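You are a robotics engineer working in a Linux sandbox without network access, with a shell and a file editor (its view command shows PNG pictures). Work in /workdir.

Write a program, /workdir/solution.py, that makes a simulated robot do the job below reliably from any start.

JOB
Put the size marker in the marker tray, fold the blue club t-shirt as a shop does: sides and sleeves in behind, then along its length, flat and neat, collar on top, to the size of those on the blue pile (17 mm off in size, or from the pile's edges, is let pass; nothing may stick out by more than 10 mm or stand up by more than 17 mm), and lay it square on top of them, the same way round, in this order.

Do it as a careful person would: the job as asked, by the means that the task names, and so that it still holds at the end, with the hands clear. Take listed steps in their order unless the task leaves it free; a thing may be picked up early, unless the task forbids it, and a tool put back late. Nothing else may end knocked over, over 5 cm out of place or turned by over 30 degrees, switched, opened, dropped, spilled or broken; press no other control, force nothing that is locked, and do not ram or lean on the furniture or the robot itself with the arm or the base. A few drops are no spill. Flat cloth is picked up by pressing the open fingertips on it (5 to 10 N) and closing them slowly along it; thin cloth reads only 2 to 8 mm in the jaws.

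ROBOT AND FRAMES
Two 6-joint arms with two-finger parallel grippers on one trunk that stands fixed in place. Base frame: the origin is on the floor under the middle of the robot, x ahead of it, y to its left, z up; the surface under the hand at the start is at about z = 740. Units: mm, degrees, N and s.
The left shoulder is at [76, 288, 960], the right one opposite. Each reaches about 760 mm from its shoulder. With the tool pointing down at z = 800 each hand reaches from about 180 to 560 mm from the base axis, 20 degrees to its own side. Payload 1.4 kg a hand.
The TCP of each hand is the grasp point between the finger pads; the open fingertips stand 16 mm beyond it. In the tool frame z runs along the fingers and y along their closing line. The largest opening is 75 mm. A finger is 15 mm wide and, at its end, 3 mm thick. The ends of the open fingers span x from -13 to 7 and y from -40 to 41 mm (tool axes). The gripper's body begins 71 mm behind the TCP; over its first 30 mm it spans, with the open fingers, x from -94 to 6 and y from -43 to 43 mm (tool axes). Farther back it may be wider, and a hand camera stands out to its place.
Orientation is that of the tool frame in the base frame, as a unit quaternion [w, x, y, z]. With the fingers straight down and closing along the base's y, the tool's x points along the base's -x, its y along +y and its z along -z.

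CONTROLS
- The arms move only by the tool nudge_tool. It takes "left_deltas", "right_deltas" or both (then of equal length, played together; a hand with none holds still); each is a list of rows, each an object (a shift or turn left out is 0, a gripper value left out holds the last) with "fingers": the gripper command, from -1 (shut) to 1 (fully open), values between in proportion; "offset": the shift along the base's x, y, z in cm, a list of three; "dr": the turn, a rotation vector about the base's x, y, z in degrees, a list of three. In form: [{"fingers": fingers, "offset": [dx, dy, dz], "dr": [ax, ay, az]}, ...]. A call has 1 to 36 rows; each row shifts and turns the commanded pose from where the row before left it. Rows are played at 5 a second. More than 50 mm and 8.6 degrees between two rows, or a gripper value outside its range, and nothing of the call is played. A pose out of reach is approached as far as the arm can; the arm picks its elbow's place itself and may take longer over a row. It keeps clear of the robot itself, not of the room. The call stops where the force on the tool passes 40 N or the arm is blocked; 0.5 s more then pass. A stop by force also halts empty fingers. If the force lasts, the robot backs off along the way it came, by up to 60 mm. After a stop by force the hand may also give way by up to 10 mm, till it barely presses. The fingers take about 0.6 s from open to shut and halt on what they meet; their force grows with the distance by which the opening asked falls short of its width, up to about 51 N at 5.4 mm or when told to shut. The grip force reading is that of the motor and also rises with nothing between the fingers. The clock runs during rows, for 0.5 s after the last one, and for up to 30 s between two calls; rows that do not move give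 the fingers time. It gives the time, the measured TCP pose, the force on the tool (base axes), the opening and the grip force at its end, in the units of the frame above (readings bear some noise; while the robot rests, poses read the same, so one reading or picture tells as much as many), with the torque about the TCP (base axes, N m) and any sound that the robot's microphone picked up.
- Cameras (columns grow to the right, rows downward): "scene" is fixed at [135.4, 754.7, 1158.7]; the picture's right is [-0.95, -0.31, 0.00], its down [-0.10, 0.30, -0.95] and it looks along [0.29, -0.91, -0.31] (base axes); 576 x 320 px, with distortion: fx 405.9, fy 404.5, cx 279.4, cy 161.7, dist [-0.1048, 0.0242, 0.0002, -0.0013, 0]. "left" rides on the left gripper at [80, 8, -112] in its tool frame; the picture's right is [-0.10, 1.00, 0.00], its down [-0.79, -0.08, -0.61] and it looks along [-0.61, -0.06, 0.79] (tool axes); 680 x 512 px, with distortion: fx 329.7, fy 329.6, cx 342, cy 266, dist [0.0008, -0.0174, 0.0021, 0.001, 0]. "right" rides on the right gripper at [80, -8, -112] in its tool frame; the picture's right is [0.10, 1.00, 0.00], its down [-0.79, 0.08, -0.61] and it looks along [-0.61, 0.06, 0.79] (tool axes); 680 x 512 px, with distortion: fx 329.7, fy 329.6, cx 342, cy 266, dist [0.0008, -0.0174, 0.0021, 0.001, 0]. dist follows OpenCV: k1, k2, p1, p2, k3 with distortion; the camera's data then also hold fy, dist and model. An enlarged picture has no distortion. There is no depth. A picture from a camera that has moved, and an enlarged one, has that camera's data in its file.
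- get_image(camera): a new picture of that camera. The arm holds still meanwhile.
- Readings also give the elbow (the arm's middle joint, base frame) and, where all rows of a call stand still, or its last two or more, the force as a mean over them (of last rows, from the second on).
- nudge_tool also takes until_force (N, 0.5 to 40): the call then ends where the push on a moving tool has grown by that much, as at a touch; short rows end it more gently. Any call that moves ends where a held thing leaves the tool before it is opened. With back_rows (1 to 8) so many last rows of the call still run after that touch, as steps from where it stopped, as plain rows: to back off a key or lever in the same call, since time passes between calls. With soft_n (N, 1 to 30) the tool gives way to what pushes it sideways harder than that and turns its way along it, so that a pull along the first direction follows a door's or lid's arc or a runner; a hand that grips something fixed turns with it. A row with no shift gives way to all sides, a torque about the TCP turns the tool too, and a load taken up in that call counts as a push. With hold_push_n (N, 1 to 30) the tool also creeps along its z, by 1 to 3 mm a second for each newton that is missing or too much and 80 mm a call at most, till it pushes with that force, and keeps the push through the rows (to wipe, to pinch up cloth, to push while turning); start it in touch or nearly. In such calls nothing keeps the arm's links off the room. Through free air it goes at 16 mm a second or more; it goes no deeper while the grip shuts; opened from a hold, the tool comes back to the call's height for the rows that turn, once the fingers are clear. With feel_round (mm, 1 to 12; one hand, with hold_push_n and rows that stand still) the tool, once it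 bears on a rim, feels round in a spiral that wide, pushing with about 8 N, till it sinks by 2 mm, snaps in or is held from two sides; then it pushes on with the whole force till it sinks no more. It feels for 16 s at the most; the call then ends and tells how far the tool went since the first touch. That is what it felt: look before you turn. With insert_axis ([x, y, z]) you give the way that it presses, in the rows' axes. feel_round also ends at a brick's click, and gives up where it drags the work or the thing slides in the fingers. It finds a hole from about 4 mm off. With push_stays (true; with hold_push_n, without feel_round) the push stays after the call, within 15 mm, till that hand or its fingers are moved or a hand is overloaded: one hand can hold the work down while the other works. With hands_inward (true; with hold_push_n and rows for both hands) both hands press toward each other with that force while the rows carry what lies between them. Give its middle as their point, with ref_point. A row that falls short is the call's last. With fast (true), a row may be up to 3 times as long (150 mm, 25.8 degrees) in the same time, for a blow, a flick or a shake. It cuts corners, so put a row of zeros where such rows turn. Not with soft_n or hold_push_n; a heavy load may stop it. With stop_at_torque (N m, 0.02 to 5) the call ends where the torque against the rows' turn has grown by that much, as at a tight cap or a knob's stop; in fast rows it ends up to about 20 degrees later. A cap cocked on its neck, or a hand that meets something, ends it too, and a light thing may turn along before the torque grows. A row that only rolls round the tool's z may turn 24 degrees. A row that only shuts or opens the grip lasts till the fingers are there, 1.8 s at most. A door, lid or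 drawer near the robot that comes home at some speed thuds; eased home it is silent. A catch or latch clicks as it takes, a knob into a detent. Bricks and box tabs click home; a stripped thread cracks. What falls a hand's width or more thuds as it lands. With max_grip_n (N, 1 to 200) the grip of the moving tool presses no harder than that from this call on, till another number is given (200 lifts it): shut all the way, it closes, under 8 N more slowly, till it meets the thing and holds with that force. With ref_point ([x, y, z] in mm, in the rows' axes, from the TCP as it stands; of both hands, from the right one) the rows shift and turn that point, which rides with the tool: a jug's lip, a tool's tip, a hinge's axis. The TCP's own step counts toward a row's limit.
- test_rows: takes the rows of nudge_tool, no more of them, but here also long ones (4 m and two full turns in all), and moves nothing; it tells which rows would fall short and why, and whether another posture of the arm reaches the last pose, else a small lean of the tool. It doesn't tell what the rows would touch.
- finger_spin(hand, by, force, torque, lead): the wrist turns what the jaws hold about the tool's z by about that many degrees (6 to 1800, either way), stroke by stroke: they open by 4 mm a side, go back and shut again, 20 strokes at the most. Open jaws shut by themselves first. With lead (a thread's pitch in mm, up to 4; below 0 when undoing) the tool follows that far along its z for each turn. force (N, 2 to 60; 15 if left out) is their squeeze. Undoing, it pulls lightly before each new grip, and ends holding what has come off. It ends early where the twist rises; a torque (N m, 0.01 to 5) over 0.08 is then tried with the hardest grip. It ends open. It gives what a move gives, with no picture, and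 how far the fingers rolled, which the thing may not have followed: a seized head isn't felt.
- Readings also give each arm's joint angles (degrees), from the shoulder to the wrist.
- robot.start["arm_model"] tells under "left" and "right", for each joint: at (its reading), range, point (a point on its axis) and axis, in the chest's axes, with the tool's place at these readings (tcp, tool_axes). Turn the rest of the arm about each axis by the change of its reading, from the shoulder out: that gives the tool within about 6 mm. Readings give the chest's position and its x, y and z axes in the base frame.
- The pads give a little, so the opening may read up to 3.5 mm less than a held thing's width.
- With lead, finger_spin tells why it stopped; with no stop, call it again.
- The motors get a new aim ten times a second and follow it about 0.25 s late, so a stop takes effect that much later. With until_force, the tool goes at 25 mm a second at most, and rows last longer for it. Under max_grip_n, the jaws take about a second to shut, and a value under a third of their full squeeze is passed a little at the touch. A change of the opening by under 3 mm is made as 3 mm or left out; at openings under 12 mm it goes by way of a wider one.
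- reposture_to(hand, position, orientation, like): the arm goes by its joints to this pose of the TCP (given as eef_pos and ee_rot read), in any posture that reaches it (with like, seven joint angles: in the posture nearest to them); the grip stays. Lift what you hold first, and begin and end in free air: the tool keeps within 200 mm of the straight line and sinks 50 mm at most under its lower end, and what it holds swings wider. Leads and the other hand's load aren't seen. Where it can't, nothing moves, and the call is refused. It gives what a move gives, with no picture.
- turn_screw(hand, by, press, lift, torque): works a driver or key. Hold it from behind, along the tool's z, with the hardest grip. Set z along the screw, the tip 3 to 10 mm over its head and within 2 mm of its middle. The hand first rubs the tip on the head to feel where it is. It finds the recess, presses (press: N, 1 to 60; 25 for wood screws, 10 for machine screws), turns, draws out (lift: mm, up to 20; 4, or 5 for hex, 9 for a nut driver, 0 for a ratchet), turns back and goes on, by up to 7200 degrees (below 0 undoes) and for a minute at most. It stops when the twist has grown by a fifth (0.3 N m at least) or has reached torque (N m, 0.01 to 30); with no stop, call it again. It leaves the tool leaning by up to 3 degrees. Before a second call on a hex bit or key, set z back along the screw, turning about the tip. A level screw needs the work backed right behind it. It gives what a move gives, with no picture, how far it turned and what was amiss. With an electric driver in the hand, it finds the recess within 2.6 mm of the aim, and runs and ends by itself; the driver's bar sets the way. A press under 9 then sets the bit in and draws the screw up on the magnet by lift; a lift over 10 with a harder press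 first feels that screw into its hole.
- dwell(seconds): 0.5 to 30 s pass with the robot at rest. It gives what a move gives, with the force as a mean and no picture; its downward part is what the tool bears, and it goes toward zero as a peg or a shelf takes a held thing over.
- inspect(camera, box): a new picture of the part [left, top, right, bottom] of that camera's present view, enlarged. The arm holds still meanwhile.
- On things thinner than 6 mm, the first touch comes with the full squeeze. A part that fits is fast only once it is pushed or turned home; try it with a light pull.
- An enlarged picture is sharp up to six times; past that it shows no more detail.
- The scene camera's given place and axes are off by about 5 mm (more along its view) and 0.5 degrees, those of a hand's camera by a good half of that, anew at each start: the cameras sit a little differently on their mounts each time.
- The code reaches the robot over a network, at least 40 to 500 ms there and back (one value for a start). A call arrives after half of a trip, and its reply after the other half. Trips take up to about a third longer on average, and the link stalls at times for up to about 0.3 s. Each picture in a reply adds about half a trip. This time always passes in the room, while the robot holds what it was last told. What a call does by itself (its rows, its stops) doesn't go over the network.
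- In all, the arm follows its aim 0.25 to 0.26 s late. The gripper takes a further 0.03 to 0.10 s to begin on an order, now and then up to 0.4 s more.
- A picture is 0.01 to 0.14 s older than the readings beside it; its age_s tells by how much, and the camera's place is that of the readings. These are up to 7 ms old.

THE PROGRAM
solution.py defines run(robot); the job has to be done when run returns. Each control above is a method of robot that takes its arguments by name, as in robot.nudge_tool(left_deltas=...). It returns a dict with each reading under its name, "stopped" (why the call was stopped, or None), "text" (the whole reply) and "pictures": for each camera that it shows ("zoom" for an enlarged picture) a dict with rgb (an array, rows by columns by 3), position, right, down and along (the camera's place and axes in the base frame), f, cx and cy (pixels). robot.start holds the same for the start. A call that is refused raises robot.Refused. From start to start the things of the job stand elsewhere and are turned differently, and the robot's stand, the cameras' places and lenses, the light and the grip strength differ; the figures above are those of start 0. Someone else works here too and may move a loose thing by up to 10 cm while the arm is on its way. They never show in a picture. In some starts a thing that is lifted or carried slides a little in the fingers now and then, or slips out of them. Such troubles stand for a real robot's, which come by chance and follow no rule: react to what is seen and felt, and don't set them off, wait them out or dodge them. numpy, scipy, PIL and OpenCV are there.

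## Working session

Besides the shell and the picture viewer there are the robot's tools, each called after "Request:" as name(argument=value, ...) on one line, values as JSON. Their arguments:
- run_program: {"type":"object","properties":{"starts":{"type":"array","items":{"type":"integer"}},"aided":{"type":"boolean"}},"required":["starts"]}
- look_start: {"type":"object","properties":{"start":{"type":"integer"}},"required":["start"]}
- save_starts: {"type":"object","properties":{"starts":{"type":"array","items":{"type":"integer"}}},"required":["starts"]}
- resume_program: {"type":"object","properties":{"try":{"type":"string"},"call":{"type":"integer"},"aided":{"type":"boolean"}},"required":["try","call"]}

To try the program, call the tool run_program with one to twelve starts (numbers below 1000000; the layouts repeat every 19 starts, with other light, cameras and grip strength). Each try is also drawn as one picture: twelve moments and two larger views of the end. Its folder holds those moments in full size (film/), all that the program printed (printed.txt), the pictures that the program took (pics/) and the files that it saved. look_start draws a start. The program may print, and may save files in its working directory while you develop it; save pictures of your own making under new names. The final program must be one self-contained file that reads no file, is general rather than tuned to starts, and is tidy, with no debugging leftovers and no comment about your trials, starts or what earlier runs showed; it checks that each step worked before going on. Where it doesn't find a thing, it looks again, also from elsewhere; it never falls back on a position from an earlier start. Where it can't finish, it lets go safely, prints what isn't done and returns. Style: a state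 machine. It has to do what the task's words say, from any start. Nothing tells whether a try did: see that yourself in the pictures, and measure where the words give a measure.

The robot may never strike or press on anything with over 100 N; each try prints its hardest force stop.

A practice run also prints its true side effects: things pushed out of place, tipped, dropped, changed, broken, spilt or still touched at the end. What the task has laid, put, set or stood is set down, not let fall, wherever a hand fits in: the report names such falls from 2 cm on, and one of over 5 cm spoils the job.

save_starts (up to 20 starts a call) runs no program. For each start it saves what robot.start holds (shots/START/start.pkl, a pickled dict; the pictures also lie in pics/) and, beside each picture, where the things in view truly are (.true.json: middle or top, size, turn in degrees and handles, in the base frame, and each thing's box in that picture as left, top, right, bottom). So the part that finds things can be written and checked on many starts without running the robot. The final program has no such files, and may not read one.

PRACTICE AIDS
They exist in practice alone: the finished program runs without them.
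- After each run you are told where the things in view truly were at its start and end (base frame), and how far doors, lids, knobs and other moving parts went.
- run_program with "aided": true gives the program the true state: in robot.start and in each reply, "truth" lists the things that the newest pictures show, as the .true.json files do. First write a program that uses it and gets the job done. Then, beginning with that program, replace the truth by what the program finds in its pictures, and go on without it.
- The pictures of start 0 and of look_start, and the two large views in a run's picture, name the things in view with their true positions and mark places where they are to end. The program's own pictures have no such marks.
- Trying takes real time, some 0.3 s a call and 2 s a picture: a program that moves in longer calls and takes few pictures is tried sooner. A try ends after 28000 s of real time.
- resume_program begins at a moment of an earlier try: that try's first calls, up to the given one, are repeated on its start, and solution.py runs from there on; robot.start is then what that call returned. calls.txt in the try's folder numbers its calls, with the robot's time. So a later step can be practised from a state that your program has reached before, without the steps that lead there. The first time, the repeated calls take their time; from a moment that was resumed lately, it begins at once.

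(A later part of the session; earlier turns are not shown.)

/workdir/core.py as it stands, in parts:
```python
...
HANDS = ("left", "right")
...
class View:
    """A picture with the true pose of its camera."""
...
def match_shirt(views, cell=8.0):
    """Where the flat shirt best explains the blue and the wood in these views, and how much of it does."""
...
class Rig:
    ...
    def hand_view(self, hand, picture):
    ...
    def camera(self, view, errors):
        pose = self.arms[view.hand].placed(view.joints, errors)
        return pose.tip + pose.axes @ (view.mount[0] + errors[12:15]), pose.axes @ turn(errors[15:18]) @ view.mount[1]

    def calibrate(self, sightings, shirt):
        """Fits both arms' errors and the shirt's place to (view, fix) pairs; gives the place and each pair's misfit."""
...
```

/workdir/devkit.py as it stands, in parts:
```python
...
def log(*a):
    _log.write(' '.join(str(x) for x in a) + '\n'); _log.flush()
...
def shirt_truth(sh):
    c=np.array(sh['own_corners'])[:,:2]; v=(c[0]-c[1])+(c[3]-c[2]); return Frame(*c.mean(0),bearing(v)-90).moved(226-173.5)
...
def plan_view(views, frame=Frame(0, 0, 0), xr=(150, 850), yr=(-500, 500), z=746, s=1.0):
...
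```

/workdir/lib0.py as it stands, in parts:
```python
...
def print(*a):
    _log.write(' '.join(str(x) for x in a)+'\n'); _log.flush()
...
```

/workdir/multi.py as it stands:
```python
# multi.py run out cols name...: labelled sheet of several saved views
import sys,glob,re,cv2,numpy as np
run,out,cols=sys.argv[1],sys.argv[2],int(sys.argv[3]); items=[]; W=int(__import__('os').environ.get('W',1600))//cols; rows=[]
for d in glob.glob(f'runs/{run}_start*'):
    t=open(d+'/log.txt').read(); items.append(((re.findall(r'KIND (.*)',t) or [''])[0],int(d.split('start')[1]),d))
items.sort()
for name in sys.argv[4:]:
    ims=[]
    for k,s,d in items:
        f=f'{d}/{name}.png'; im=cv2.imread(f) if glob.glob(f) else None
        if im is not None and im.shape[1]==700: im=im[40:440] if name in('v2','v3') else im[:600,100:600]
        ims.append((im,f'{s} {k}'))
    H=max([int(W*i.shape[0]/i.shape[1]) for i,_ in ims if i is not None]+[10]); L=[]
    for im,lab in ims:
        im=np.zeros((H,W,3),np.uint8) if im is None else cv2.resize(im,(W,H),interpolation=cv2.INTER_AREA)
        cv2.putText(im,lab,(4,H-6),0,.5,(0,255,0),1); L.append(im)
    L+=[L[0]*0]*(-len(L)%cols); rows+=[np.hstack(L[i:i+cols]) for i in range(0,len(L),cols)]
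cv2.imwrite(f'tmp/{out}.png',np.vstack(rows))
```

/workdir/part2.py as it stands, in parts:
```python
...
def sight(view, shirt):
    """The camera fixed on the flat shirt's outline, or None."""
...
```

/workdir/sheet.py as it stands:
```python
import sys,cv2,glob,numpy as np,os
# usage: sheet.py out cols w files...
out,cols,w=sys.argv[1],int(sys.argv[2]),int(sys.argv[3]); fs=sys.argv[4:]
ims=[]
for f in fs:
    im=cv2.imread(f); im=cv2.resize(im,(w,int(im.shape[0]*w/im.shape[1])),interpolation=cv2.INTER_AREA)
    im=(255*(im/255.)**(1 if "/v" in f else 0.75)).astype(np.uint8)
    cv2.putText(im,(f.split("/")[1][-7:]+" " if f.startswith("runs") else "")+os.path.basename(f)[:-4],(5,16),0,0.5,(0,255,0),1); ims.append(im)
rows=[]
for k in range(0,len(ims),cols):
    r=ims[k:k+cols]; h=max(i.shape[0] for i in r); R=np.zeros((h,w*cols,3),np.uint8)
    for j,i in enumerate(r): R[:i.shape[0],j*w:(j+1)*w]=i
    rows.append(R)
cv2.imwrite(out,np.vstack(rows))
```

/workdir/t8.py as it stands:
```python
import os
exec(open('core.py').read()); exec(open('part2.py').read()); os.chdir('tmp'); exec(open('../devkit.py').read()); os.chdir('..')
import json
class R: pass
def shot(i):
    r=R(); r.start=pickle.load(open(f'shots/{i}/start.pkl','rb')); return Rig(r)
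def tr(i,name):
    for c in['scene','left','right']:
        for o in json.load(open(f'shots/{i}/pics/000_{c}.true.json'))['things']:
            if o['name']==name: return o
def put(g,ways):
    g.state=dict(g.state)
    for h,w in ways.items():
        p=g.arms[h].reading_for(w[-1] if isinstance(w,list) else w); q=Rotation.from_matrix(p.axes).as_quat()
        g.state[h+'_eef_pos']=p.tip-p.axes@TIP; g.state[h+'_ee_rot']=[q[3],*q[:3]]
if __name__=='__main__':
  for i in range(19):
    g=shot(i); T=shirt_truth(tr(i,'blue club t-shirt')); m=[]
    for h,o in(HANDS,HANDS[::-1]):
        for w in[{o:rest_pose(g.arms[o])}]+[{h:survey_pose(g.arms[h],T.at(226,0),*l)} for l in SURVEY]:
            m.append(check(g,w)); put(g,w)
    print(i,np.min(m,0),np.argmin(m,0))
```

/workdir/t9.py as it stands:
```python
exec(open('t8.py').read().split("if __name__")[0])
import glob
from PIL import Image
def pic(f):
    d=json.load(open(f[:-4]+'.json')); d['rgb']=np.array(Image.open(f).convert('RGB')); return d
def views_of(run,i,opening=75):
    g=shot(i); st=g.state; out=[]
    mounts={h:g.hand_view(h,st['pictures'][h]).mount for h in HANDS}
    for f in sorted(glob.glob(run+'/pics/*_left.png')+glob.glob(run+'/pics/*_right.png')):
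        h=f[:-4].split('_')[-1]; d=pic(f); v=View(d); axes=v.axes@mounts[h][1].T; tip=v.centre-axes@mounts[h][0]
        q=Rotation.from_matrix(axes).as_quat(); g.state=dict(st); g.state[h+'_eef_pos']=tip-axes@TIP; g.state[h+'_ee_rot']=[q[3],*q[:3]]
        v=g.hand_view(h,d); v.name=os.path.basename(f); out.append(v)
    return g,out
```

View /workdir/tmp/a.png

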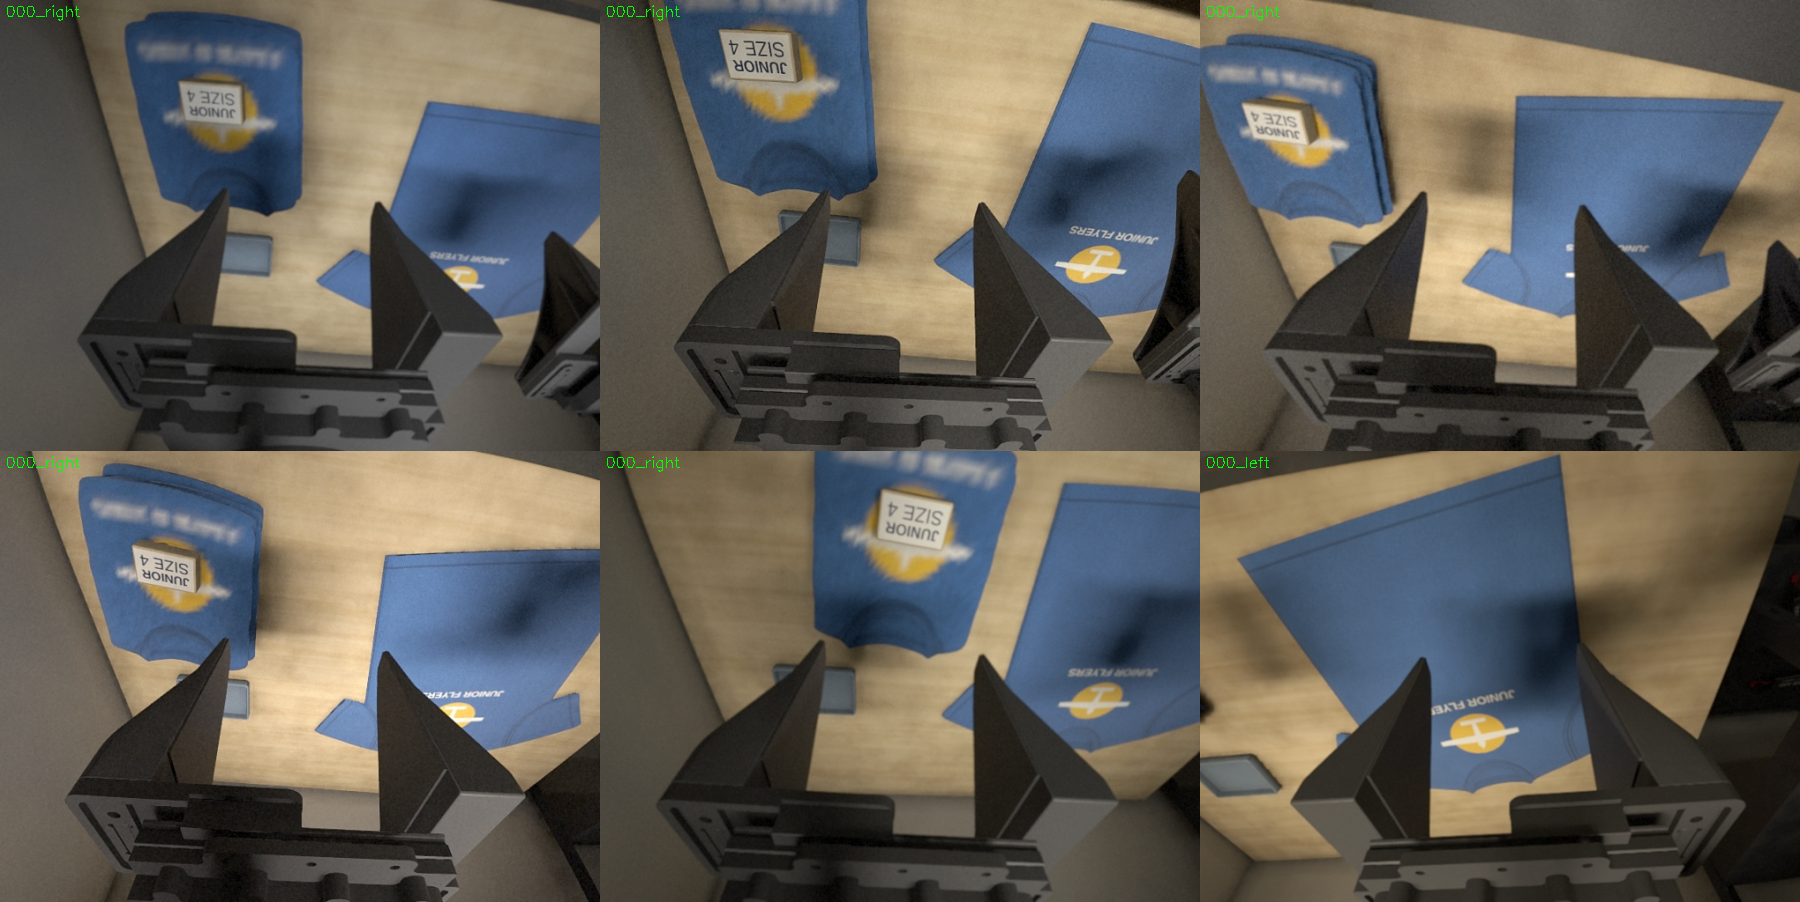

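```bash
cd /workdir && grep -l "survey right" runs/*/log.txt | tr '\n' ' '; ls runs/029_start13/pics | head -80 | tr '\n' ' '; cat > t20.py <<'E'
exec(open('t9.py').read())
import sys
out={}
for f in sorted(glob.glob('runs/*/log.txt')):
    if 'survey right' not in open(f).read(): continue
    run=f[:-8]; i=int(run.split('start')[1])
    if i>18 or i in out: continue
    g,views=views_of(run,i); views=[v for v in views if not v.name.startswith('000')][:12]; g0=shot(i)
    views=[g0.hand_view(h,g0.state['pictures'][h]) for h in HANDS]+views
    shirt,score=match_shirt(views[:2]+[View(g0.state['pictures']['scene'])]); S=[(v,fx) for v in views if (fx:=sight(v,shirt))]
    shirt,mis=g.calibrate(S,shirt); shirt,mis=g.calibrate(S,shirt)
    out[i]=dict(run=run,shirt=tuple(shirt),err={h:g.arms[h].errors for h in HANDS}); print(i,run,len(S),np.array(shirt)-shirt_truth(tr(i,'blue club t-shirt')),mis.max().round(1),flush=True)
    for v in views: v.centre,v.axes=g.camera(v,g.arms[v.hand].errors)
    cv2.imwrite(f'tmp/mos{i}.png',plan_view(views,xr=(50,1000),yr=(-800,650),z=740,s=2.5)[...,::-1])
pickle.dump(out,open('tmp/cal_all.pkl','wb'))
E
time python3 t20.py; python3 sheet.py tmp/a.png 3 580 $(ls tmp/mos*.png | head -9)
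```

```text
runs/010_start0/log.txt runs/010_start15/log.txt runs/010_start17/log.txt runs/010_start9/log.txt runs/011_start2/log.txt runs/011_start4/log.txt runs/012_start28/log.txt runs/012_start3/log.txt runs/012_start34/log.txt runs/013_start12/log.txt runs/013_start14/log.txt runs/013_start18/log.txt runs/013_start7/log.txt runs/029_start13/log.txt runs/029_start16/log.txt runs/029_start22/log.txt runs/029_start23/log.txt runs/029_start26/log.txt 000_left.json 000_left.png 000_right.json 000_right.png 000_scene.json 000_scene.png 001_scene.json 001_scene.png 004_left.json 004_left.png 007_left.json 007_left.png 009_left.json 009_left.png 012_left.json 012_left.png 014_left.json 014_left.png 016_left.json 016_left.png 020_right.json 020_right.png 023_right.json 023_right.png 025_right.json 025_right.png 028_right.json 028_right.png 030_right.json 030_right.png 033_right.json 033_right.png 034_scene.json 034_scene.png 053_left.json 053_left.png 054_right.json 054_right.png 057_left.json 057_left.png 058_right.json 058_right.png 070_left.json 070_left.png 071_right.json 071_right.png 073_left.json 073_left.png 074_right.json 074_right.png 086_left.json 086_left.png 087_right.json 087_right.png 096_left.json 096_left.png 097_right.json 097_right.png 098_scene.json 098_scene.png 100_left.json 100_left.png 101_right.json 101_right.png 107_scene.json 107_scene.png 110_scene.json 110_scene.png 115_scene.json 115_scene.png 118_right.json 118_right.png 119_scene.json 119_scene.png 120_zoom.json 120_zoom.png 0 runs/010_start0 13 [10.  -0.5  0.1] 1.5
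15 runs/010_start15 13 [-3.  -4.7 -0.6] 1.5
17 runs/010_start17 13 [-8.8  5.7  0.2] 1.6
9 runs/010_start9 13 [-4.8  0.7 -0. ] 1.5
2 runs/011_start2 13 [-3.9 -1.9 -0.1] 2.3
4 runs/011_start4 13 [ 7.7  1.5 -0.1] 1.5
3 runs/012_start3 13 [11.5 -5.6 -0.6] 2.9
12 runs/013_start12 13 [3.9 1.9 0.1] 1.3
14 runs/013_start14 13 [ 8.3 -7.  -0.6] 1.4
18 runs/013_start18 13 [-8.5  1.1 -0.1] 2.0
7 runs/013_start7 13 [10.6 -0.6 -0. ] 1.3
13 runs/029_start13 13 [-3.7  0.5  0.3] 1.8
16 runs/029_start16 13 [13.2  8.6  0.4] 3.3
real	0m27.223s
user	0m26.587s
sys	0m0.762s
```

View /workdir/tmp/a.png

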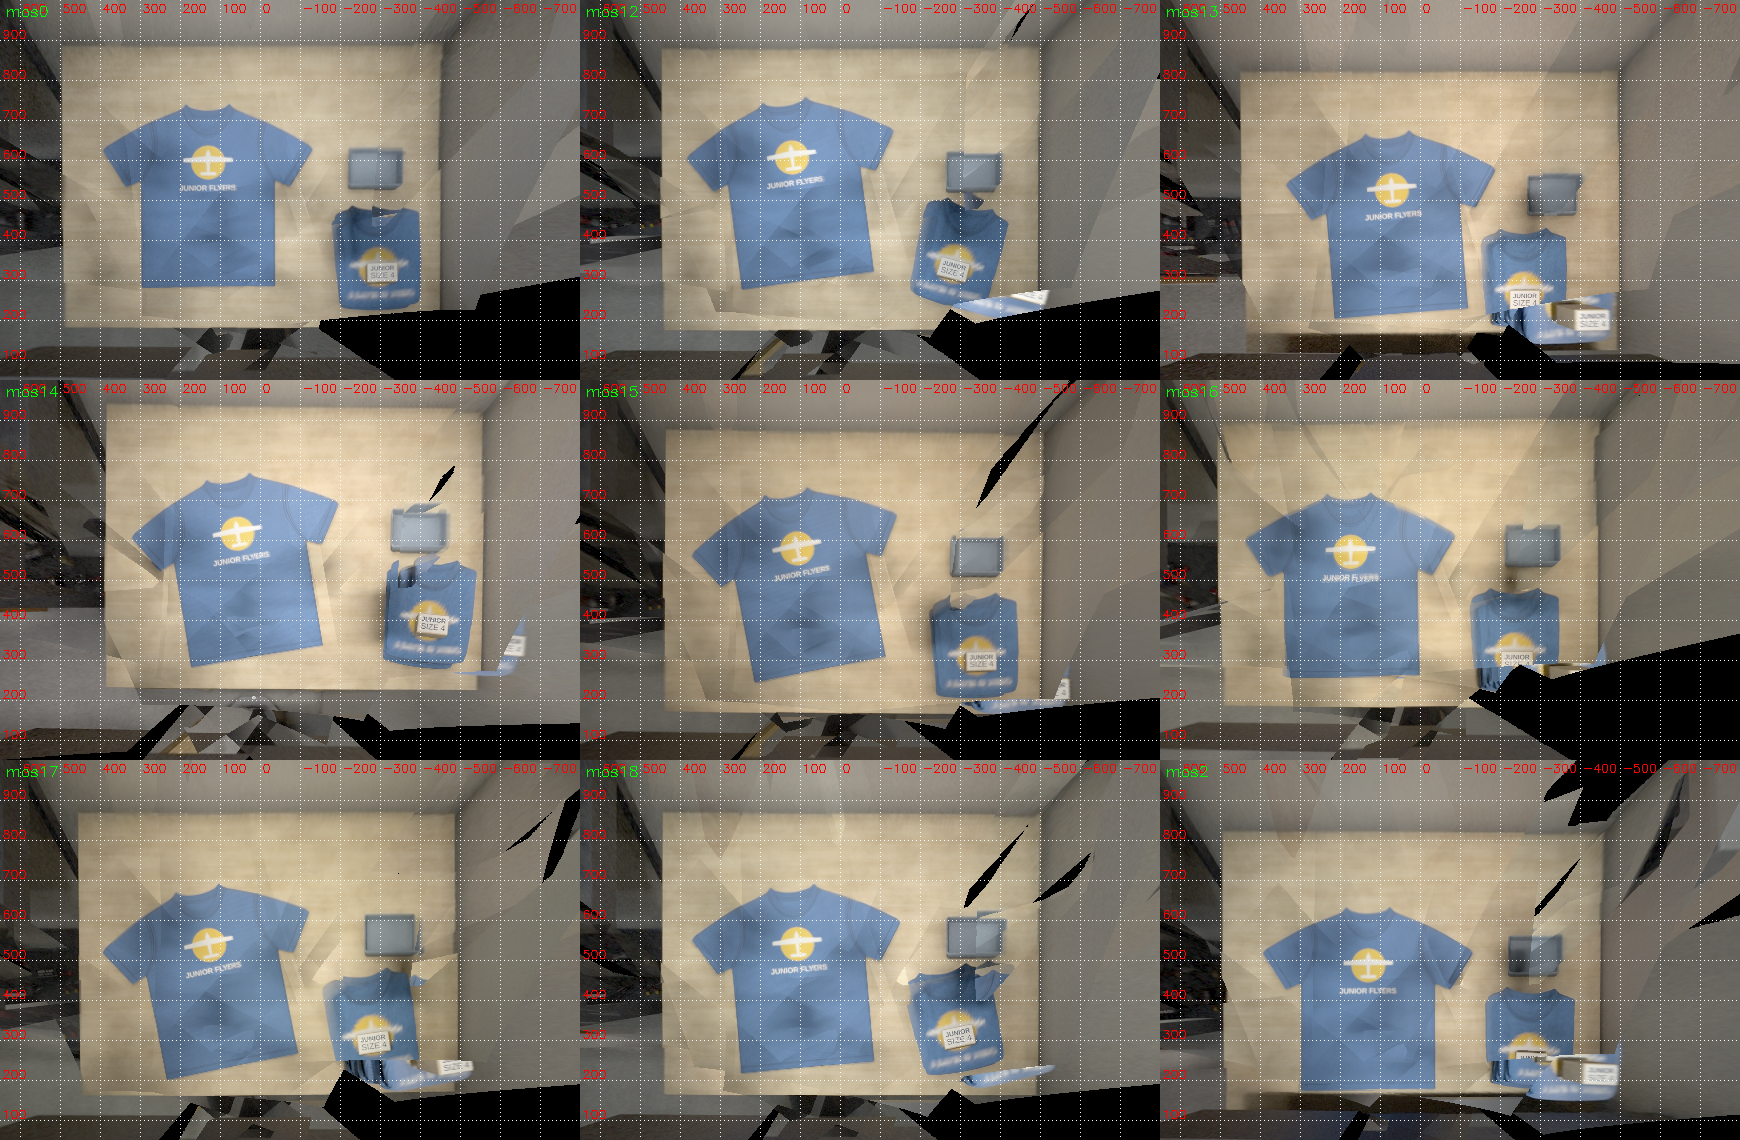

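```bash
cd /workdir && ls runs/029_start3; grep -h "\[carry\]\|\[set\]" runs/0[12]*/log.txt | grep -v "w3[5-9]" | head; for d in runs/029_start*; do echo $d $(grep KIND $d/log.txt) $(grep "^end" $d/log.txt) $(grep "^outline" $d/log.txt); done; W=1800 python3 multi.py 029 a 6 v6 s6; sed -n 55,110p runs/029_start3/log.txt | cut -c1-210
```

```text
calls.txt
film
film.png
log.txt
pics
printed.txt
s6.png
solution.py
v1.png
v2.png
v3.png
v4.png
v6.png
8 [set] t=18.0 rt=1  | r [ 570.2 -276.5  749.8] F[1 1 1] w57.4 g0.0
32 [carry] t=65.7 rt=5  | r [ 556.5 -321.5  777.9] F[0 0 0] w0.0 g11.1
33 [set] t=67.1 rt=3  | r [ 563.4 -323.1  752.1] F[ 1 -1  2] w0.0 g10.8
34 [set] t=68.6 rt=1  | r [ 564.7 -324.   751.4] F[-3  0  1] w58.3 g0.1
34 [set] t=57.8 rt=1  | r [ 616.2 -383.7  748.9] F[-4  1  0] w57.6 g0.1
6 [carry] t=17.7 rt=4  | r [ 542.8 -331.3  777.2] F[-1  0  2] w0.0 g28.8
7 [set] t=19.3 rt=1  | r [ 551.2 -330.1  751.9] F[0 0 2] w0.0 g28.8
8 [set] t=20.7 rt=1  | r [ 554.2 -330.4  750.9] F[0 0 1] w58.2 g0.1
8 [set] t=17.9 rt=2  | r [ 552.3 -319.9  749.8] F[-3  1  0] w57.7 g0.2
34 [set] t=60.8 rt=1  | r [ 549.2 -325.7  749.7] F[-4  0  1] w57.4 g0.2
runs/029_start12 KIND t50 r18 end [ 71 13 48 -38 92 -44 69 -1] neck [108 -18] top 837.0 corners [ 91 110 -100 90 -107 -73 79 -126] outline (96, -88) (94, -100) (99, -113) (100, -122) (98, -114)
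runs/029_start13 KIND t56 r12 end [ 48 78 55 -23 34 49 23 -1] neck [104 -6] top 841.0 corners [ 104 -83 79 110 -109 90 -114 -86] outline (87, -89) (92, -89) (99, -88) (103, -86) (99, -85)
runs/029_start16 KIND t56 r0 end [ 46 97 59 -65 51 50 88 50] neck [110 -5] top 836.0 corners [ 97 -91 83 139 -102 88 -115 -69] outline (92, -90) (104, -91) (112, -99) (118, -96) (103, -93)
runs/029_start17 KIND t50 r18 end [ 51 35 58 -41 33 45 34 5] neck [107 -6] top 841.0 corners [ 100 -87 99 90 -112 86 -110 -80] outline (87, -87) (88, -90) (87, -89) (89, -92) (86, -94)
runs/029_start18 KIND t56 r12 end [ 81 72 69 -52 21 41 35 -3] neck [ 91 -12] top 841.0 corners [ 82 -100 83 99 -113 87 -116 -83] outline (87, -85) (92, -91) (96, -94) (101, -96) (99, -101)
runs/029_start22 KIND t44 r0 end [ 58 40 72 -39 50 45 30 -5] neck [102 -2] top 846.0 corners [ 94 95 -108 90 -107 -75 86 -88] outline (95, -88) (96, -88) (95, -90) (98, -93) (95, -91)
runs/029_start23 KIND t44 r12 end [ 62 19 35 -49 72 -21 57 8] neck [109 -17] top 843.0 corners [ 94 -104 103 88 -100 83 -111 -73] outline (84, -86) (83, -102) (82, -114) (85, -107) (84, -101)
runs/029_start26 KIND t56 r24 end [ 31 41 51 -38 22 54 18 6] neck [97 -4] top 842.0 corners [ 93 86 -103 91 -113 -89 95 -87] outline (101, -77) (96, -90) (95, -94) (94, -91) (89, -90)
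runs/029_start3 KIND t56 r24 end [ 55 75 49 -65 46 50 49 2] neck [96 -4] top 841.0 corners [ 78 124 -111 87 -115 -71 93 -88] outline (89, -91) (98, -91) (104, -94) (112, -94) (112, -95)
runs/029_start4 KIND t44 r24 end [ 70 18 34 -42 25 69 30 -35] neck [106 13] top 843.0 corners [ 106 -67 101 101 -106 86 -116 -70] outline (92, -81) (91, -84) (94, -83) (94, -83) (96, -71)
runs/029_start7 KIND t44 r12 end [ 62 32 50 -30 54 50 28 16] neck [109 -18] top 839.0 corners [ 106 80 -103 89 -118 -77 104 -96] outline (95, -84) (95, -90) (92, -92) (88, -96) (83, -99)
runs/029_start9 KIND t44 r24 end [ 54 98 37 -27 45 19 92 67] neck [118 23] top 855.0 corners [ 96 -64 68 144 -102 80 -113 -72] outline (89, -84) (101, -85) (117, -87) (126, -86) (120, -85)
    hover right [-0.5 -3.5  0. ] 314 232
35 [above] t=66.2 rt=1  | l [450.3 312.1 768.9] F[-1  0  1] w35.8 g0.0 | r [458.9 -94.3 770.8] F[-1  0  2] w35.8 g0.1
36 [near] t=67.4 rt=3  | l [454.4 308.7 745.8] F[-1  1  1] w35.8 g0.0 | r [462.7 -91.2 745.1] F[-1  1  2] w35.8 g0.0
    aim (array([451.6, 309.6, 743. ]), array([ 2.8, -0.9,  2.8])) (array([461. , -91.8, 743. ]), array([1.7, 0.6, 2.1]))
37 [pinch {'left': 36, 'right': 36} push7 n4 wait7] t=71.0 rt=30  | l [453.8 311.  737.4] F[ 0 -1  8] w2.9 g50.4 | r [463.5 -91.3 737.9] F[0 0 6] w3.2 g50.0
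   truth centre=[404, 135, 745] top_z=762 own_corners=[[356, -94, 742], [523, -95, 742], [603, 258, 742], [433, 250, 741]] lies_open=0.71 neck=[381, 331, 742]
38 [lift] t=74.2 rt=24  | l [295.6 308.6 906.2] F[2 0 1] w2.9 g50.5 | r [303.6 -95.1 902.1] F[2 2 0] w3.2 g49.7
   truth centre=[304, 134, 816] top_z=923 own_corners=[[354, -89, 742], [307, -99, 834], [320, 247, 753], [434, 250, 741]] lies_open=0.29 neck=[280, 329, 843]
39 [lay] t=77.6 rt=25  | l [439.2 308.1 754. ] F[-2  0  1] w2.9 g50.7 | r [448.1 -93.8 758.1] F[-3 -3  0] w3.2 g49.9
   truth centre=[365, 134, 749] top_z=772 own_corners=[[357, -89, 741], [397, -99, 742], [314, 244, 745], [434, 250, 741]] lies_open=0.47 neck=[375, 329, 742]
40 [open] t=78.9 rt=9  | l [441.4 308.5 754.4] F[1 0 0] w22.1 g0.2 | r [449.9 -93.4 757.9] F[-4 -2  0] w22.1 g0.0
   truth centre=[365, 134, 748] top_z=765 own_corners=[[357, -89, 742], [396, -99, 741], [314, 244, 745], [434, 250, 741]] lies_open=0.48 neck=[375, 329, 742]
41 [off] t=80.7 rt=8  | l [464.5 310.5 819.2] F[ 0  0 -2] w22.1 g0.1 | r [473.9 -90.  817.2] F[ 1  1 -1] w22.1 g0.0
42 [look] t=83.5 rt=2  | l [ 252.4  252.2 1022.2] F[ 0  1 -1] w74.6 g0.1 | r [ 252.6    2.8 1022.9] F[0 0 0] w74.9 g0.0
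    left [381.2 119.7  89.8] [ 90.2  91.7 -89.2  78.2] 0.84 309
    right [387.7 125.7  88.3] [ 90.7  91.5 -88.   81.7] 0.91 379
found v3 [384.5 122.7  89.1] [ 90.5  91.6 -88.6  80. ] off [-3.6 -2.  -1.7]
45 [above] t=87.4 rt=3  | l [345.  254.9 774.1] F[0 1 1] w39.7 g0.2 | r [414.2   5.1 776.2] F[0 1 2] w40.0 g0.1
46 [near] t=88.6 rt=4  | l [353.2 253.4 745.3] F[0 0 1] w39.7 g0.0 | r [420.2  12.9 746.5] F[0 0 2] w40.0 g0.1
   truth centre=[366, 134, 747] top_z=764 own_corners=[[357, -89, 742], [395, -99, 742], [314, 244, 744], [434, 250, 741]] lies_open=0.48 neck=[375, 330, 742]
    aim (array([351.6, 253.2, 746. ]), array([ 1.6,  0.2, -0.7])) (array([417.7,  12.1, 746. ]), array([2.5, 0.7, 0.5]))
   check [10.3 16.9 93.3 91.3]
47 [slide] t=96.5 rt=67  | l [582.2 121.2 745.4] F[-6  4  3] w39.4 g0.1 | r [363.2   4.2 741.6] F[2 4 6] w39.7 g0.1
   truth centre=[455, 77, 747] top_z=763 own_corners=[[234, 37, 742], [238, -8, 741], [551, 151, 744], [582, 36, 741]] lies_open=0.48 neck=[649, 111, 742]
48 [slide] t=98.5 rt=19  | l [603.1  62.9 745.5] F[ 1  1 10] w39.4 g0.1 | r [362.1  -9.2 741.8] F[3 4 6] w39.7 g0.0
   truth centre=[468, 43, 747] top_z=762 own_corners=[[242, 50, 742], [235, 3, 742], [578, 96, 743], [583, -22, 741]] lies_open=0.49 neck=[665, 37, 742]
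   slid [ 2.1  2.6 -0.5] [ 3.2 10.4 -4.2]
49 [up] t=99.8 rt=10  | l [606.   60.  777.6] F[ 1  0 -2] w39.7 g0.0 | r [359.6 -14.1 776.4] F[ 0  0 -2] w40.0 g0.0
   truth centre=[469, 42, 747] top_z=764 own_corners=[[243, 50, 742], [235, 5, 742], [578, 96, 745], [584, -23, 741]] lies_open=0.49 neck=[666, 35, 742]
50 [look] t=102.4 rt=2  | l [ 334.8  140.  1022.7] F[ 0  1 -2] w74.6 g0.0 | r [ 333.  -103.6 1020. ] F[ 0  0 -2] w74.9 g0.0
    left [467.6  31.3   3.3] [ 87.5  95.3 -90.6  72.7] 0.85 247
    right [481.3  31.6   0.3] [ 89.6  88.3 -89.3  82.4] 0.89 319
found v4 [474.4  31.4   1.8] [ 88.5  91.8 -90.   77.6] off [ 4.4 11.4 -4.2]
strip [-220   23 -230  -22  117   54  118  -65] neck [202 -10] top 764.0 corners [ 196  -83  197   84 -221   92 -223  -84]
far [ 4.   0.   0.  13.4 -0.3 -0. ]
   tight hover [ 27.   21.3  24.4 188.3]
54 [hover] t=106.1 rt=2  | l [441.9 101.4 818.3] F[-2  0  1] w39.7 g0.1 | r [454.1 -22.2 824.4] F[-3 -3 -1] w40.0 g0.0
    hover left [  3.5 -10.    0. ] 59 46
    hover right [-1.7 -3.3  0. ] 240 226
   tight above [ 47.5  25.   18.2 184.6]
57 [above] t=107.5 rt=1  | l [451.8  84.7 775.3] F[-3  0  0] w39.7 g0.1 | r [444.5 -26.1 777.2] F[0 0 1] w40.0 g0.0
   tight near [ 47.3  28.9  18.2 179.3]
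58 [near] t=108.7 rt=3  | l [454.4  81.9 755.9] F[0 0 1] w39.7 g0.2 | r [451.  -19.4 752.9] F[2 0 2] w40.0 g0.1
    aim (array([452.6,  84.1, 750. ]), array([ 1.8, -2.2,  5.9])) (array([449.6, -21.2, 750. ]), array([1.4, 1.8, 2.9]))
59 [pinch {'left': 40, 'right': 40} push10 n4 wait7] t=112.7 rt=38  | l [458.5  71.6 743.6] F[-1  3 12] w4.2 g58.1 | r [452.2 -20.8 740. ] F[ 2  1 11] w6.4 g40.8
   truth centre=[468, 39, 747] top_z=764 own_corners=[[264, 54, 742], [257, 6, 741], [563, 93, 745], [574, -26, 741]] lies_open=0.43 neck=[652, 34, 742]
span 112 92.74439966557026 moved [ 9.  33.4] [  0.9 -58.9]
   tight lift [ 23.9   5.   16.4 181. ]
60 [lift] t=116.2 rt=46  | l [ 463.2   85.8 1026.1] F[ 0 -2 -1] w3.8 g58.1 | r [ 467.9  -19.8 1035.7] F[-5  0 -3] w6.4 g39.6
   truth centre=[454, 41, 940] top_z=1056 own_corners=[[427, 92, 833], [456, -5, 848], [462, 71, 885], [430, 21, 857]] lies_open=0.11 neck=[473, 14, 829]
   truth centre=[450, 41, 940] top_z=1056 own_corners=[[423, 93, 833], [449, -3, 847], [456, 72, 884], [424, 21, 857]] lies_open=0.1 neck=[466, 14, 827]
hang [-20  63   3 -34  13  41 -21  -9] neck [ 21 -17] top 1056.0 corners [ 75 -68  47  89 -39  86 -44 -50]
62 [over] t=120.3 rt=65  | l [ 455.3 -210.5 1047.6] F[-4  4 -3] w3.8 g57.9 | r [ 450.8 -323.  1038.7] F[-4  2 -3] w6.1 g39.3
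   truth centre=[444, -250, 948] top_z=1057 own_corners=[[428, -194, 848], [437, -293, 846], [450, -208, 897], [423, -262, 869]] lies_open=0.11 neck=[450, -257, 834]
63 [over] t=121.4 rt=10 
   truth centre=[442, -250, 948] top_z=1057 own_corners=[[426, -194, 847], [437, -292, 847], [448, -206, 897], [421, -263, 869]] lies_open=0.1 neck=[451, -256, 833]
```

View /workdir/tmp/a.png

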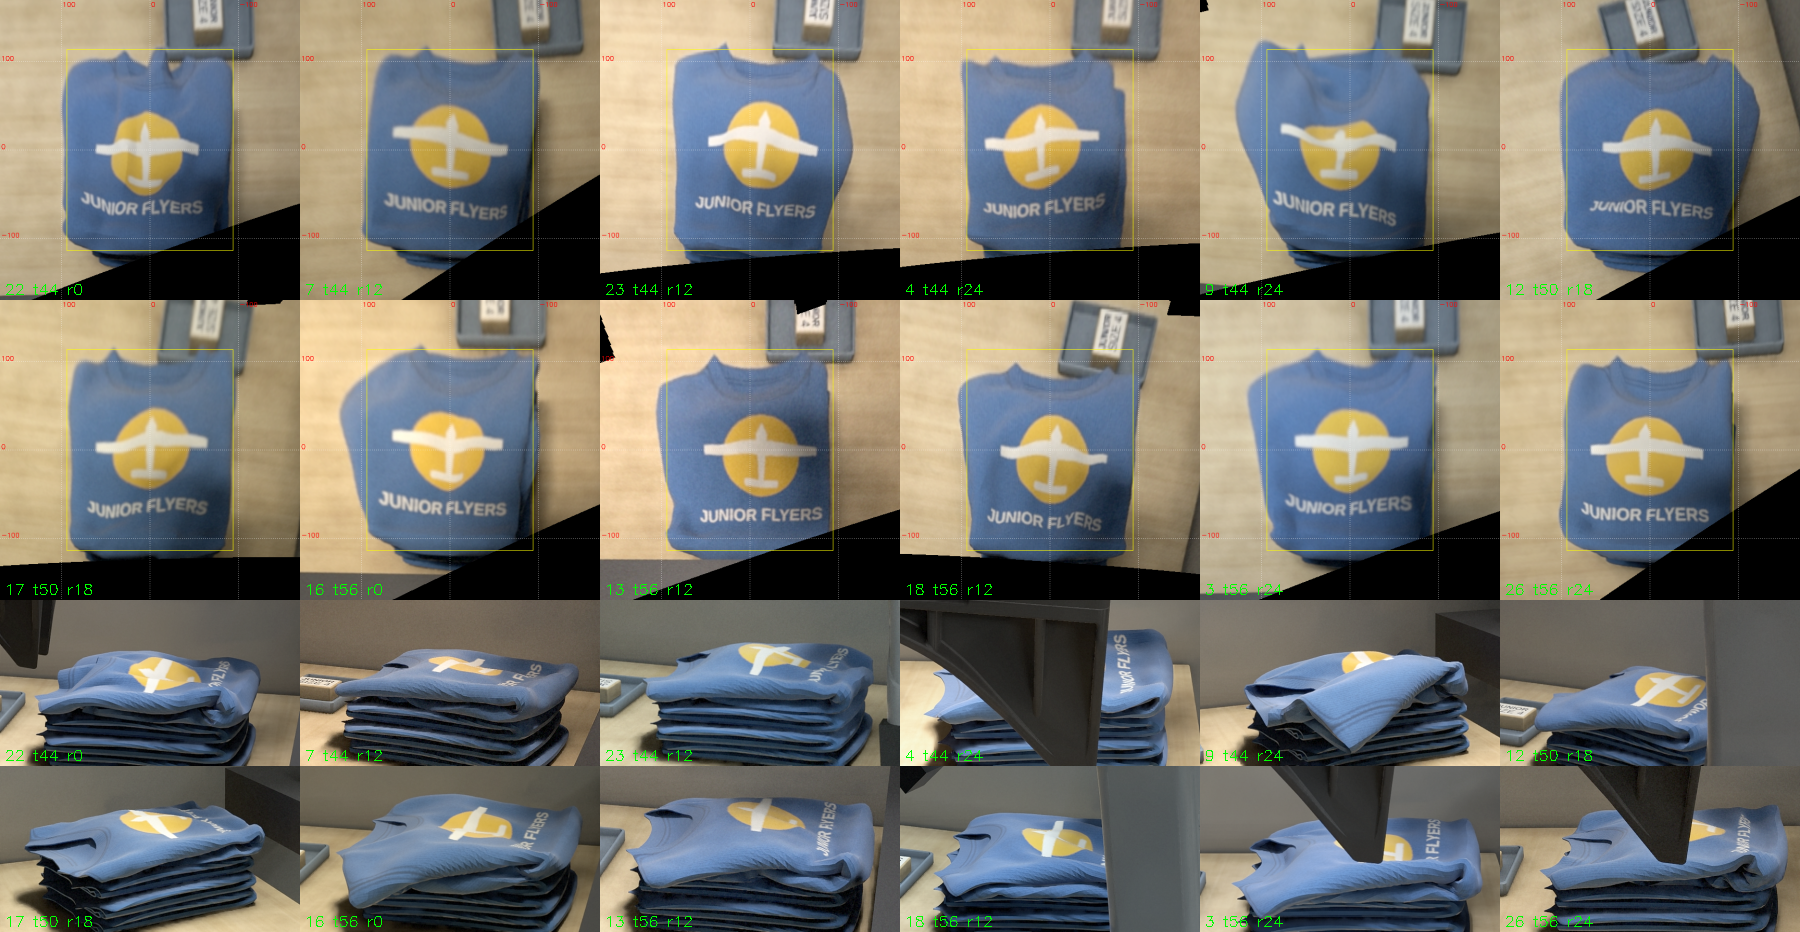

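```bash
cd /workdir && grep -h "stopped" runs/02[0-9]*/log.txt runs/01[3-9]*/log.txt | sed -E 's/^[0-9]+ \[([a-z]+)[^]]*\] t=[0-9.]+ rt=[0-9]+ (stopped[^|]*).*/\1 \2/; s/[0-9.]+/N/g' | sort | uniq -c | sort -rn | head -20; grep -h "^     !" runs/02[4-9]*/log.txt | sed -E 's/[0-9.]+/N/g' | sort | uniq -c | sort -rn | head -14 | cut -c1-200; grep "stopped" runs/02[4-9]*/log.txt | grep -v pinch | cut -c1-260 | head; grep -h "w0.0" runs/0[12]*/log.txt -B4 | grep -B4 "\[carry\]" | cut -c1-170 | head -24; grep -h "tight" runs/029*/log.txt | awk '{print $2}' | sort | uniq -c
```

```text
     11 pinch stopped in row N (left hand): the held thing left the tool; the comman 
      9 pinch stopped in row N (right hand): the held thing left the tool; the comm 
      8 pinch stopped in row N (left hand): the held thing left the tool; the comma 
      5 pinch stopped in row N (right hand): the held thing left the tool; the comma 
      4 over stopped in row N (right hand): the arm was blocked (forearm on someth 
      1 up stopped in row N (right hand): the force on the tool passed its limit  
      1 up stopped in row N (left hand): the force on the tool passed its limit a 
      1 over stopped in row N (right hand): the arm was blocked; the commanded pos 
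      1 over stopped in row N (right hand): the arm was blocked (hand on the other 
      1 lift stopped in row N (right hand): the held thing left the tool; the comma 
      1 lay stopped in row N (right hand): the arm was blocked (forearm on somethi 
      1 hover stopped in row N (right hand): the force on the tool passed its limit  
      1      ! the right forearm leant on something, up to N N
runs/025_start2/log.txt:79 [over] t=158.4 rt=57 stopped in row 16 (right hand): the arm was blocked; the commanded pos | l [ 228.4 -115.9  970.1] F[ 1 -3  0] w7.6 g27.7 | r [ 225.8 -236.3  971.4] F[ 0 -1 -2] w6.4 g21.6
29 [above] t=55.2 rt=3  | r [ 301.5 -280.6  834.6] F[1 0 1] w62.1 g0.1
30 [near] t=56.7 rt=1  | r [ 308.9 -277.7  806.5] F[-1  1  2] w62.1 g0.1
    aim (array([ 307.8, -277.5,  808. ]), array([ 1. , -0.2, -1.5]))
31 [near] t=61.5 rt=4  | r [ 311.9 -276.1  806.6] F[0 1 0] w0.0 g11.2
32 [carry] t=65.7 rt=5  | r [ 556.5 -321.5  777.9] F[0 0 0] w0.0 g11.1
--
3 [above] t=7.7 rt=3  | r [ 270.4 -317.5  833.9] F[0 1 1] w62.0 g0.1
4 [near] t=9.2 rt=2  | r [ 278.2 -318.3  807.7] F[-1  0  1] w62.0 g0.1
    aim (array([ 275. , -318.6,  808. ]), array([ 3.2,  0.3, -0.3]))
5 [near] t=13.2 rt=3  | r [ 280.9 -318.8  806.7] F[-2  0  0] w0.0 g29.0
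6 [carry] t=17.7 rt=4  | r [ 542.8 -331.3  777.2] F[-1  0  2] w0.0 g28.8
--
3 [above] t=7.2 rt=4  | r [ 268.7 -317.2  832.4] F[0 0 0] w62.0 g0.1
4 [near] t=8.8 rt=2  | r [ 279.8 -318.   807.8] F[0 0 0] w62.0 g0.0
    aim (array([ 275. , -318.6,  808. ]), array([ 4.8,  0.6, -0.2]))
5 [near] t=13.0 rt=3  | r [ 281.1 -319.5  807.2] F[0 1 0] w0.0 g29.0
6 [carry] t=17.5 rt=4  | r [ 541.3 -330.1  779. ] F[0 0 2] w0.0 g28.5
--
3 [above] t=6.5 rt=3  | r [ 283.7 -292.1  833.2] F[0 0 0] w62.0 g0.0
4 [near] t=7.8 rt=1  | r [ 294.1 -292.3  808.1] F[0 0 0] w62.0 g0.0
    aim (array([ 291.7, -292.6,  808. ]), array([2.4, 0.2, 0.1]))
5 [near] t=12.3 rt=2  | r [ 295.  -292.9  807.1] F[3 1 0] w0.0 g0.1
6 [carry] t=16.5 rt=3  | r [ 542.8 -324.8  776.1] F[0 1 2] w0.0 g0.1
--
     10 above
      2 carry
     12 hover
     12 lay
     11 lift
      1 look
     10 near
     12 off
      2 over
      2 up
```

```bash
cd /workdir && for d in runs/029_start*; do echo $d $(grep -h "^span" $d/log.txt | cut -d' ' -f4-) $(grep "pinch {'left': 40" $d/log.txt | grep -o "w[0-9.]* g" | tr -d 'g\n') $(grep -c reclose $d/log.txt) $(grep "^strip" $d/log.txt | sed 's/corners//'); done; python3 strips.py 029 | cut -c1-230
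```

```text
runs/029_start12 moved [ 4.2 31.2] [ 2.7 -46.2] w3.5 w3.2 0 strip [-219 20 -229 -31 111 55 105 -47] neck [200 -7] top 764.0 [ 214 -56 193 87 -224 88 -220 -88]
runs/029_start13 moved [ 5.4 39.7] [ -0.6 -50.9] w6.0 w6.0 0 strip [-221 56 -227 -22 113 68 106 -42] neck [201 0] top 764.0 [ 197 -75 193 90 -223 109 -223 -82]
runs/029_start16 moved [ 8.6 28.7] [ -0.2 -64.2] w18.8 w20.4 1 strip [-220 34 -223 -18 119 52 110 -72] neck [204 -9] top 761.0 [ 196 -87 199 79 -216 98 -222 -82]
runs/029_start17 moved [12.8 24.7] [ 3.7 -61.6] w5.5 w5.9 0 strip [-215 3 -217 -69 117 41 122 -75] neck [208 -15] top 766.0 [ 198 -93 200 74 -219 73 -206 -114]
runs/029_start18 moved [13.7 50.9] [ 5.2 -53.8] w8.1 w8.4 0 strip [-224 19 -229 -56 111 43 112 -67] neck [200 -7] top 763.0 [ 184 -92 193 82 -227 88 -224 -101]
runs/029_start22 moved [ 9.4 30.9] [ -2. -45.2] w18.2 w20.5 1 strip [-223 32 -229 -38 119 60 108 -67] neck [200 -6] top 765.0 [ 189 -83 197 81 -222 100 -223 -94]
runs/029_start23 moved [ 6.4 38.4] [ 0.6 -40. ] w13.3 w13.3 1 strip [-219 21 -232 -45 110 44 112 -72] neck [201 -3] top 766.0 [ 196 -79 197 78 -223 90 -221 -89]
runs/029_start26 moved [ 5.7 31.6] [ 1.6 -52.9] w3.9 w6.2 0 strip [-222 40 -229 -42 116 57 112 -63] neck [202 -3] top 763.0 [ 193 -80 194 86 -223 95 -225 -97]
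runs/029_start3 moved [ 9. 33.4] [ 0.9 -58.9] w4.2 w6.4 0 strip [-220 23 -230 -22 117 54 118 -65] neck [202 -10] top 764.0 [ 196 -83 197 84 -221 92 -223 -84]
runs/029_start4 moved [ 8.7 26.7] [ -1.8 -44.9] w18.3 w19.4 1 strip [-226 17 -234 -49 103 54 116 -69] neck [202 -5] top 765.0 [ 196 -82 195 85 -226 87 -224 -95]
runs/029_start7 moved [ 3.6 30.3] [ 0.5 -45.4] w18.8 w18.8 1 strip [-226 40 -225 -18 121 60 107 -61] neck [201 -3] top 762.0 [ 194 -79 195 85 -225 95 -225 -86]
runs/029_start9 moved [12.8 20.1] [ -1.4 -46. ] w2.9 w4.1 0 strip [-224 20 -214 -17 114 45 107 -61] neck [199 7] top 770.0 [ 191 -77 193 91 -227 88 -229 -84]
029 3 pin ( -70, 185) w3.2 ( -72,-214) w2.9 | hem    8 -176 tip -255  -67 top 760 fx  17 | pin (  93, 187) w2.9 ( 102,-215) w3.2 | hem   18  -21 tip   61  -59 top 765 fx  10 |
029 4 pin ( -77, 191) w2.9 ( -83,-206) w2.9 | hem   12 -168 tip -254  -65 top 762 fx   8 | pin (  88, 192) w3.2 ( 104,-208) w3.2 | hem   11  -46 tip   55  -67 top 765 fx  12 |
029 7 pin ( -74, 188) w3.1 ( -84,-204) w3.1 | hem   23 -175 tip -255  -65 top 766 fx  13 | pin (  97, 192) w3.1 ( 100,-207) w3.1 | hem   21  -27 tip   59  -65 top 763 fx  21 |
029 9 pin ( -91, 190) w3.2 ( -97,-207) w3.5 | hem   35 -170 tip -253  -54 top 763 fx  -7 | pin (  80, 191) w2.9 (  84,-209) w2.0 | hem   22  -16 tip   39  -68 top 770 fx   9 |
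029 12 pin ( -84, 192) w3.0 ( -90,-206) w3.0 | hem   21 -162 tip -252  -45 top 761 fx   1 | pin (  80, 191) w3.0 (  90,-206) w3.5 | hem   23  -22 tip   57  -46 top 766 fx   2 |
029 13 pin ( -91, 192) w3.4 ( -95,-210) w3.1 | hem   47 -165 tip -253  -46 top 764 fx  -4 | pin (  75, 191) w3.1 (  77,-208) w3.4 | hem   54  -17 tip   66  -43 top 765 fx  -0 |
029 16 pin ( -69, 199) w3.2 ( -64,-200) w3.6 | hem   23 -183 tip -255  -69 top 760 fx  17 | pin (  98, 205) w3.2 ( 116,-200) w3.2 | hem   17  -37 tip   57  -69 top 763 fx  20 |
029 17 pin ( -96, 198) w3.1 (-103,-202) w3.1 | hem   13 -169 tip -254  -54 top 765 fx  -8 | pin (  72, 198) w3.1 (  87,-204) w3.1 | hem   12  -46 tip   54  -63 top 765 fx  -6 |
029 18 pin ( -92, 192) w2.9 (-105,-206) w3.3 | hem   21 -162 tip -251  -56 top 766 fx -12 | pin (  76, 190) w3.1 (  81,-206) w2.9 | hem   22  -42 tip   49  -62 top 765 fx -10 |
029 22 pin ( -74, 185) w3.0 ( -76,-214) w3.0 | hem   31 -170 tip -252  -66 top 761 fx  10 | pin (  96, 186) w3.0 (  97,-215) w3.0 | hem   30  -28 tip   64  -63 top 767 fx  12 |
029 23 pin ( -75, 190) w3.3 ( -81,-210) w3.4 | hem   10 -174 tip -255  -67 top 761 fx  11 | pin (  90, 193) w3.1 ( 103,-207) w2.2 | hem   11  -44 tip   43  -72 top 769 fx  13 |
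029 26 pin ( -73, 191) w3.6 ( -80,-205) w2.9 | hem   12 -175 tip -255  -67 top 766 fx  12 | pin (  97, 191) w3.1 ( 111,-208) w3.1 | hem   14  -45 tip   55  -65 top 763 fx  19 |
```

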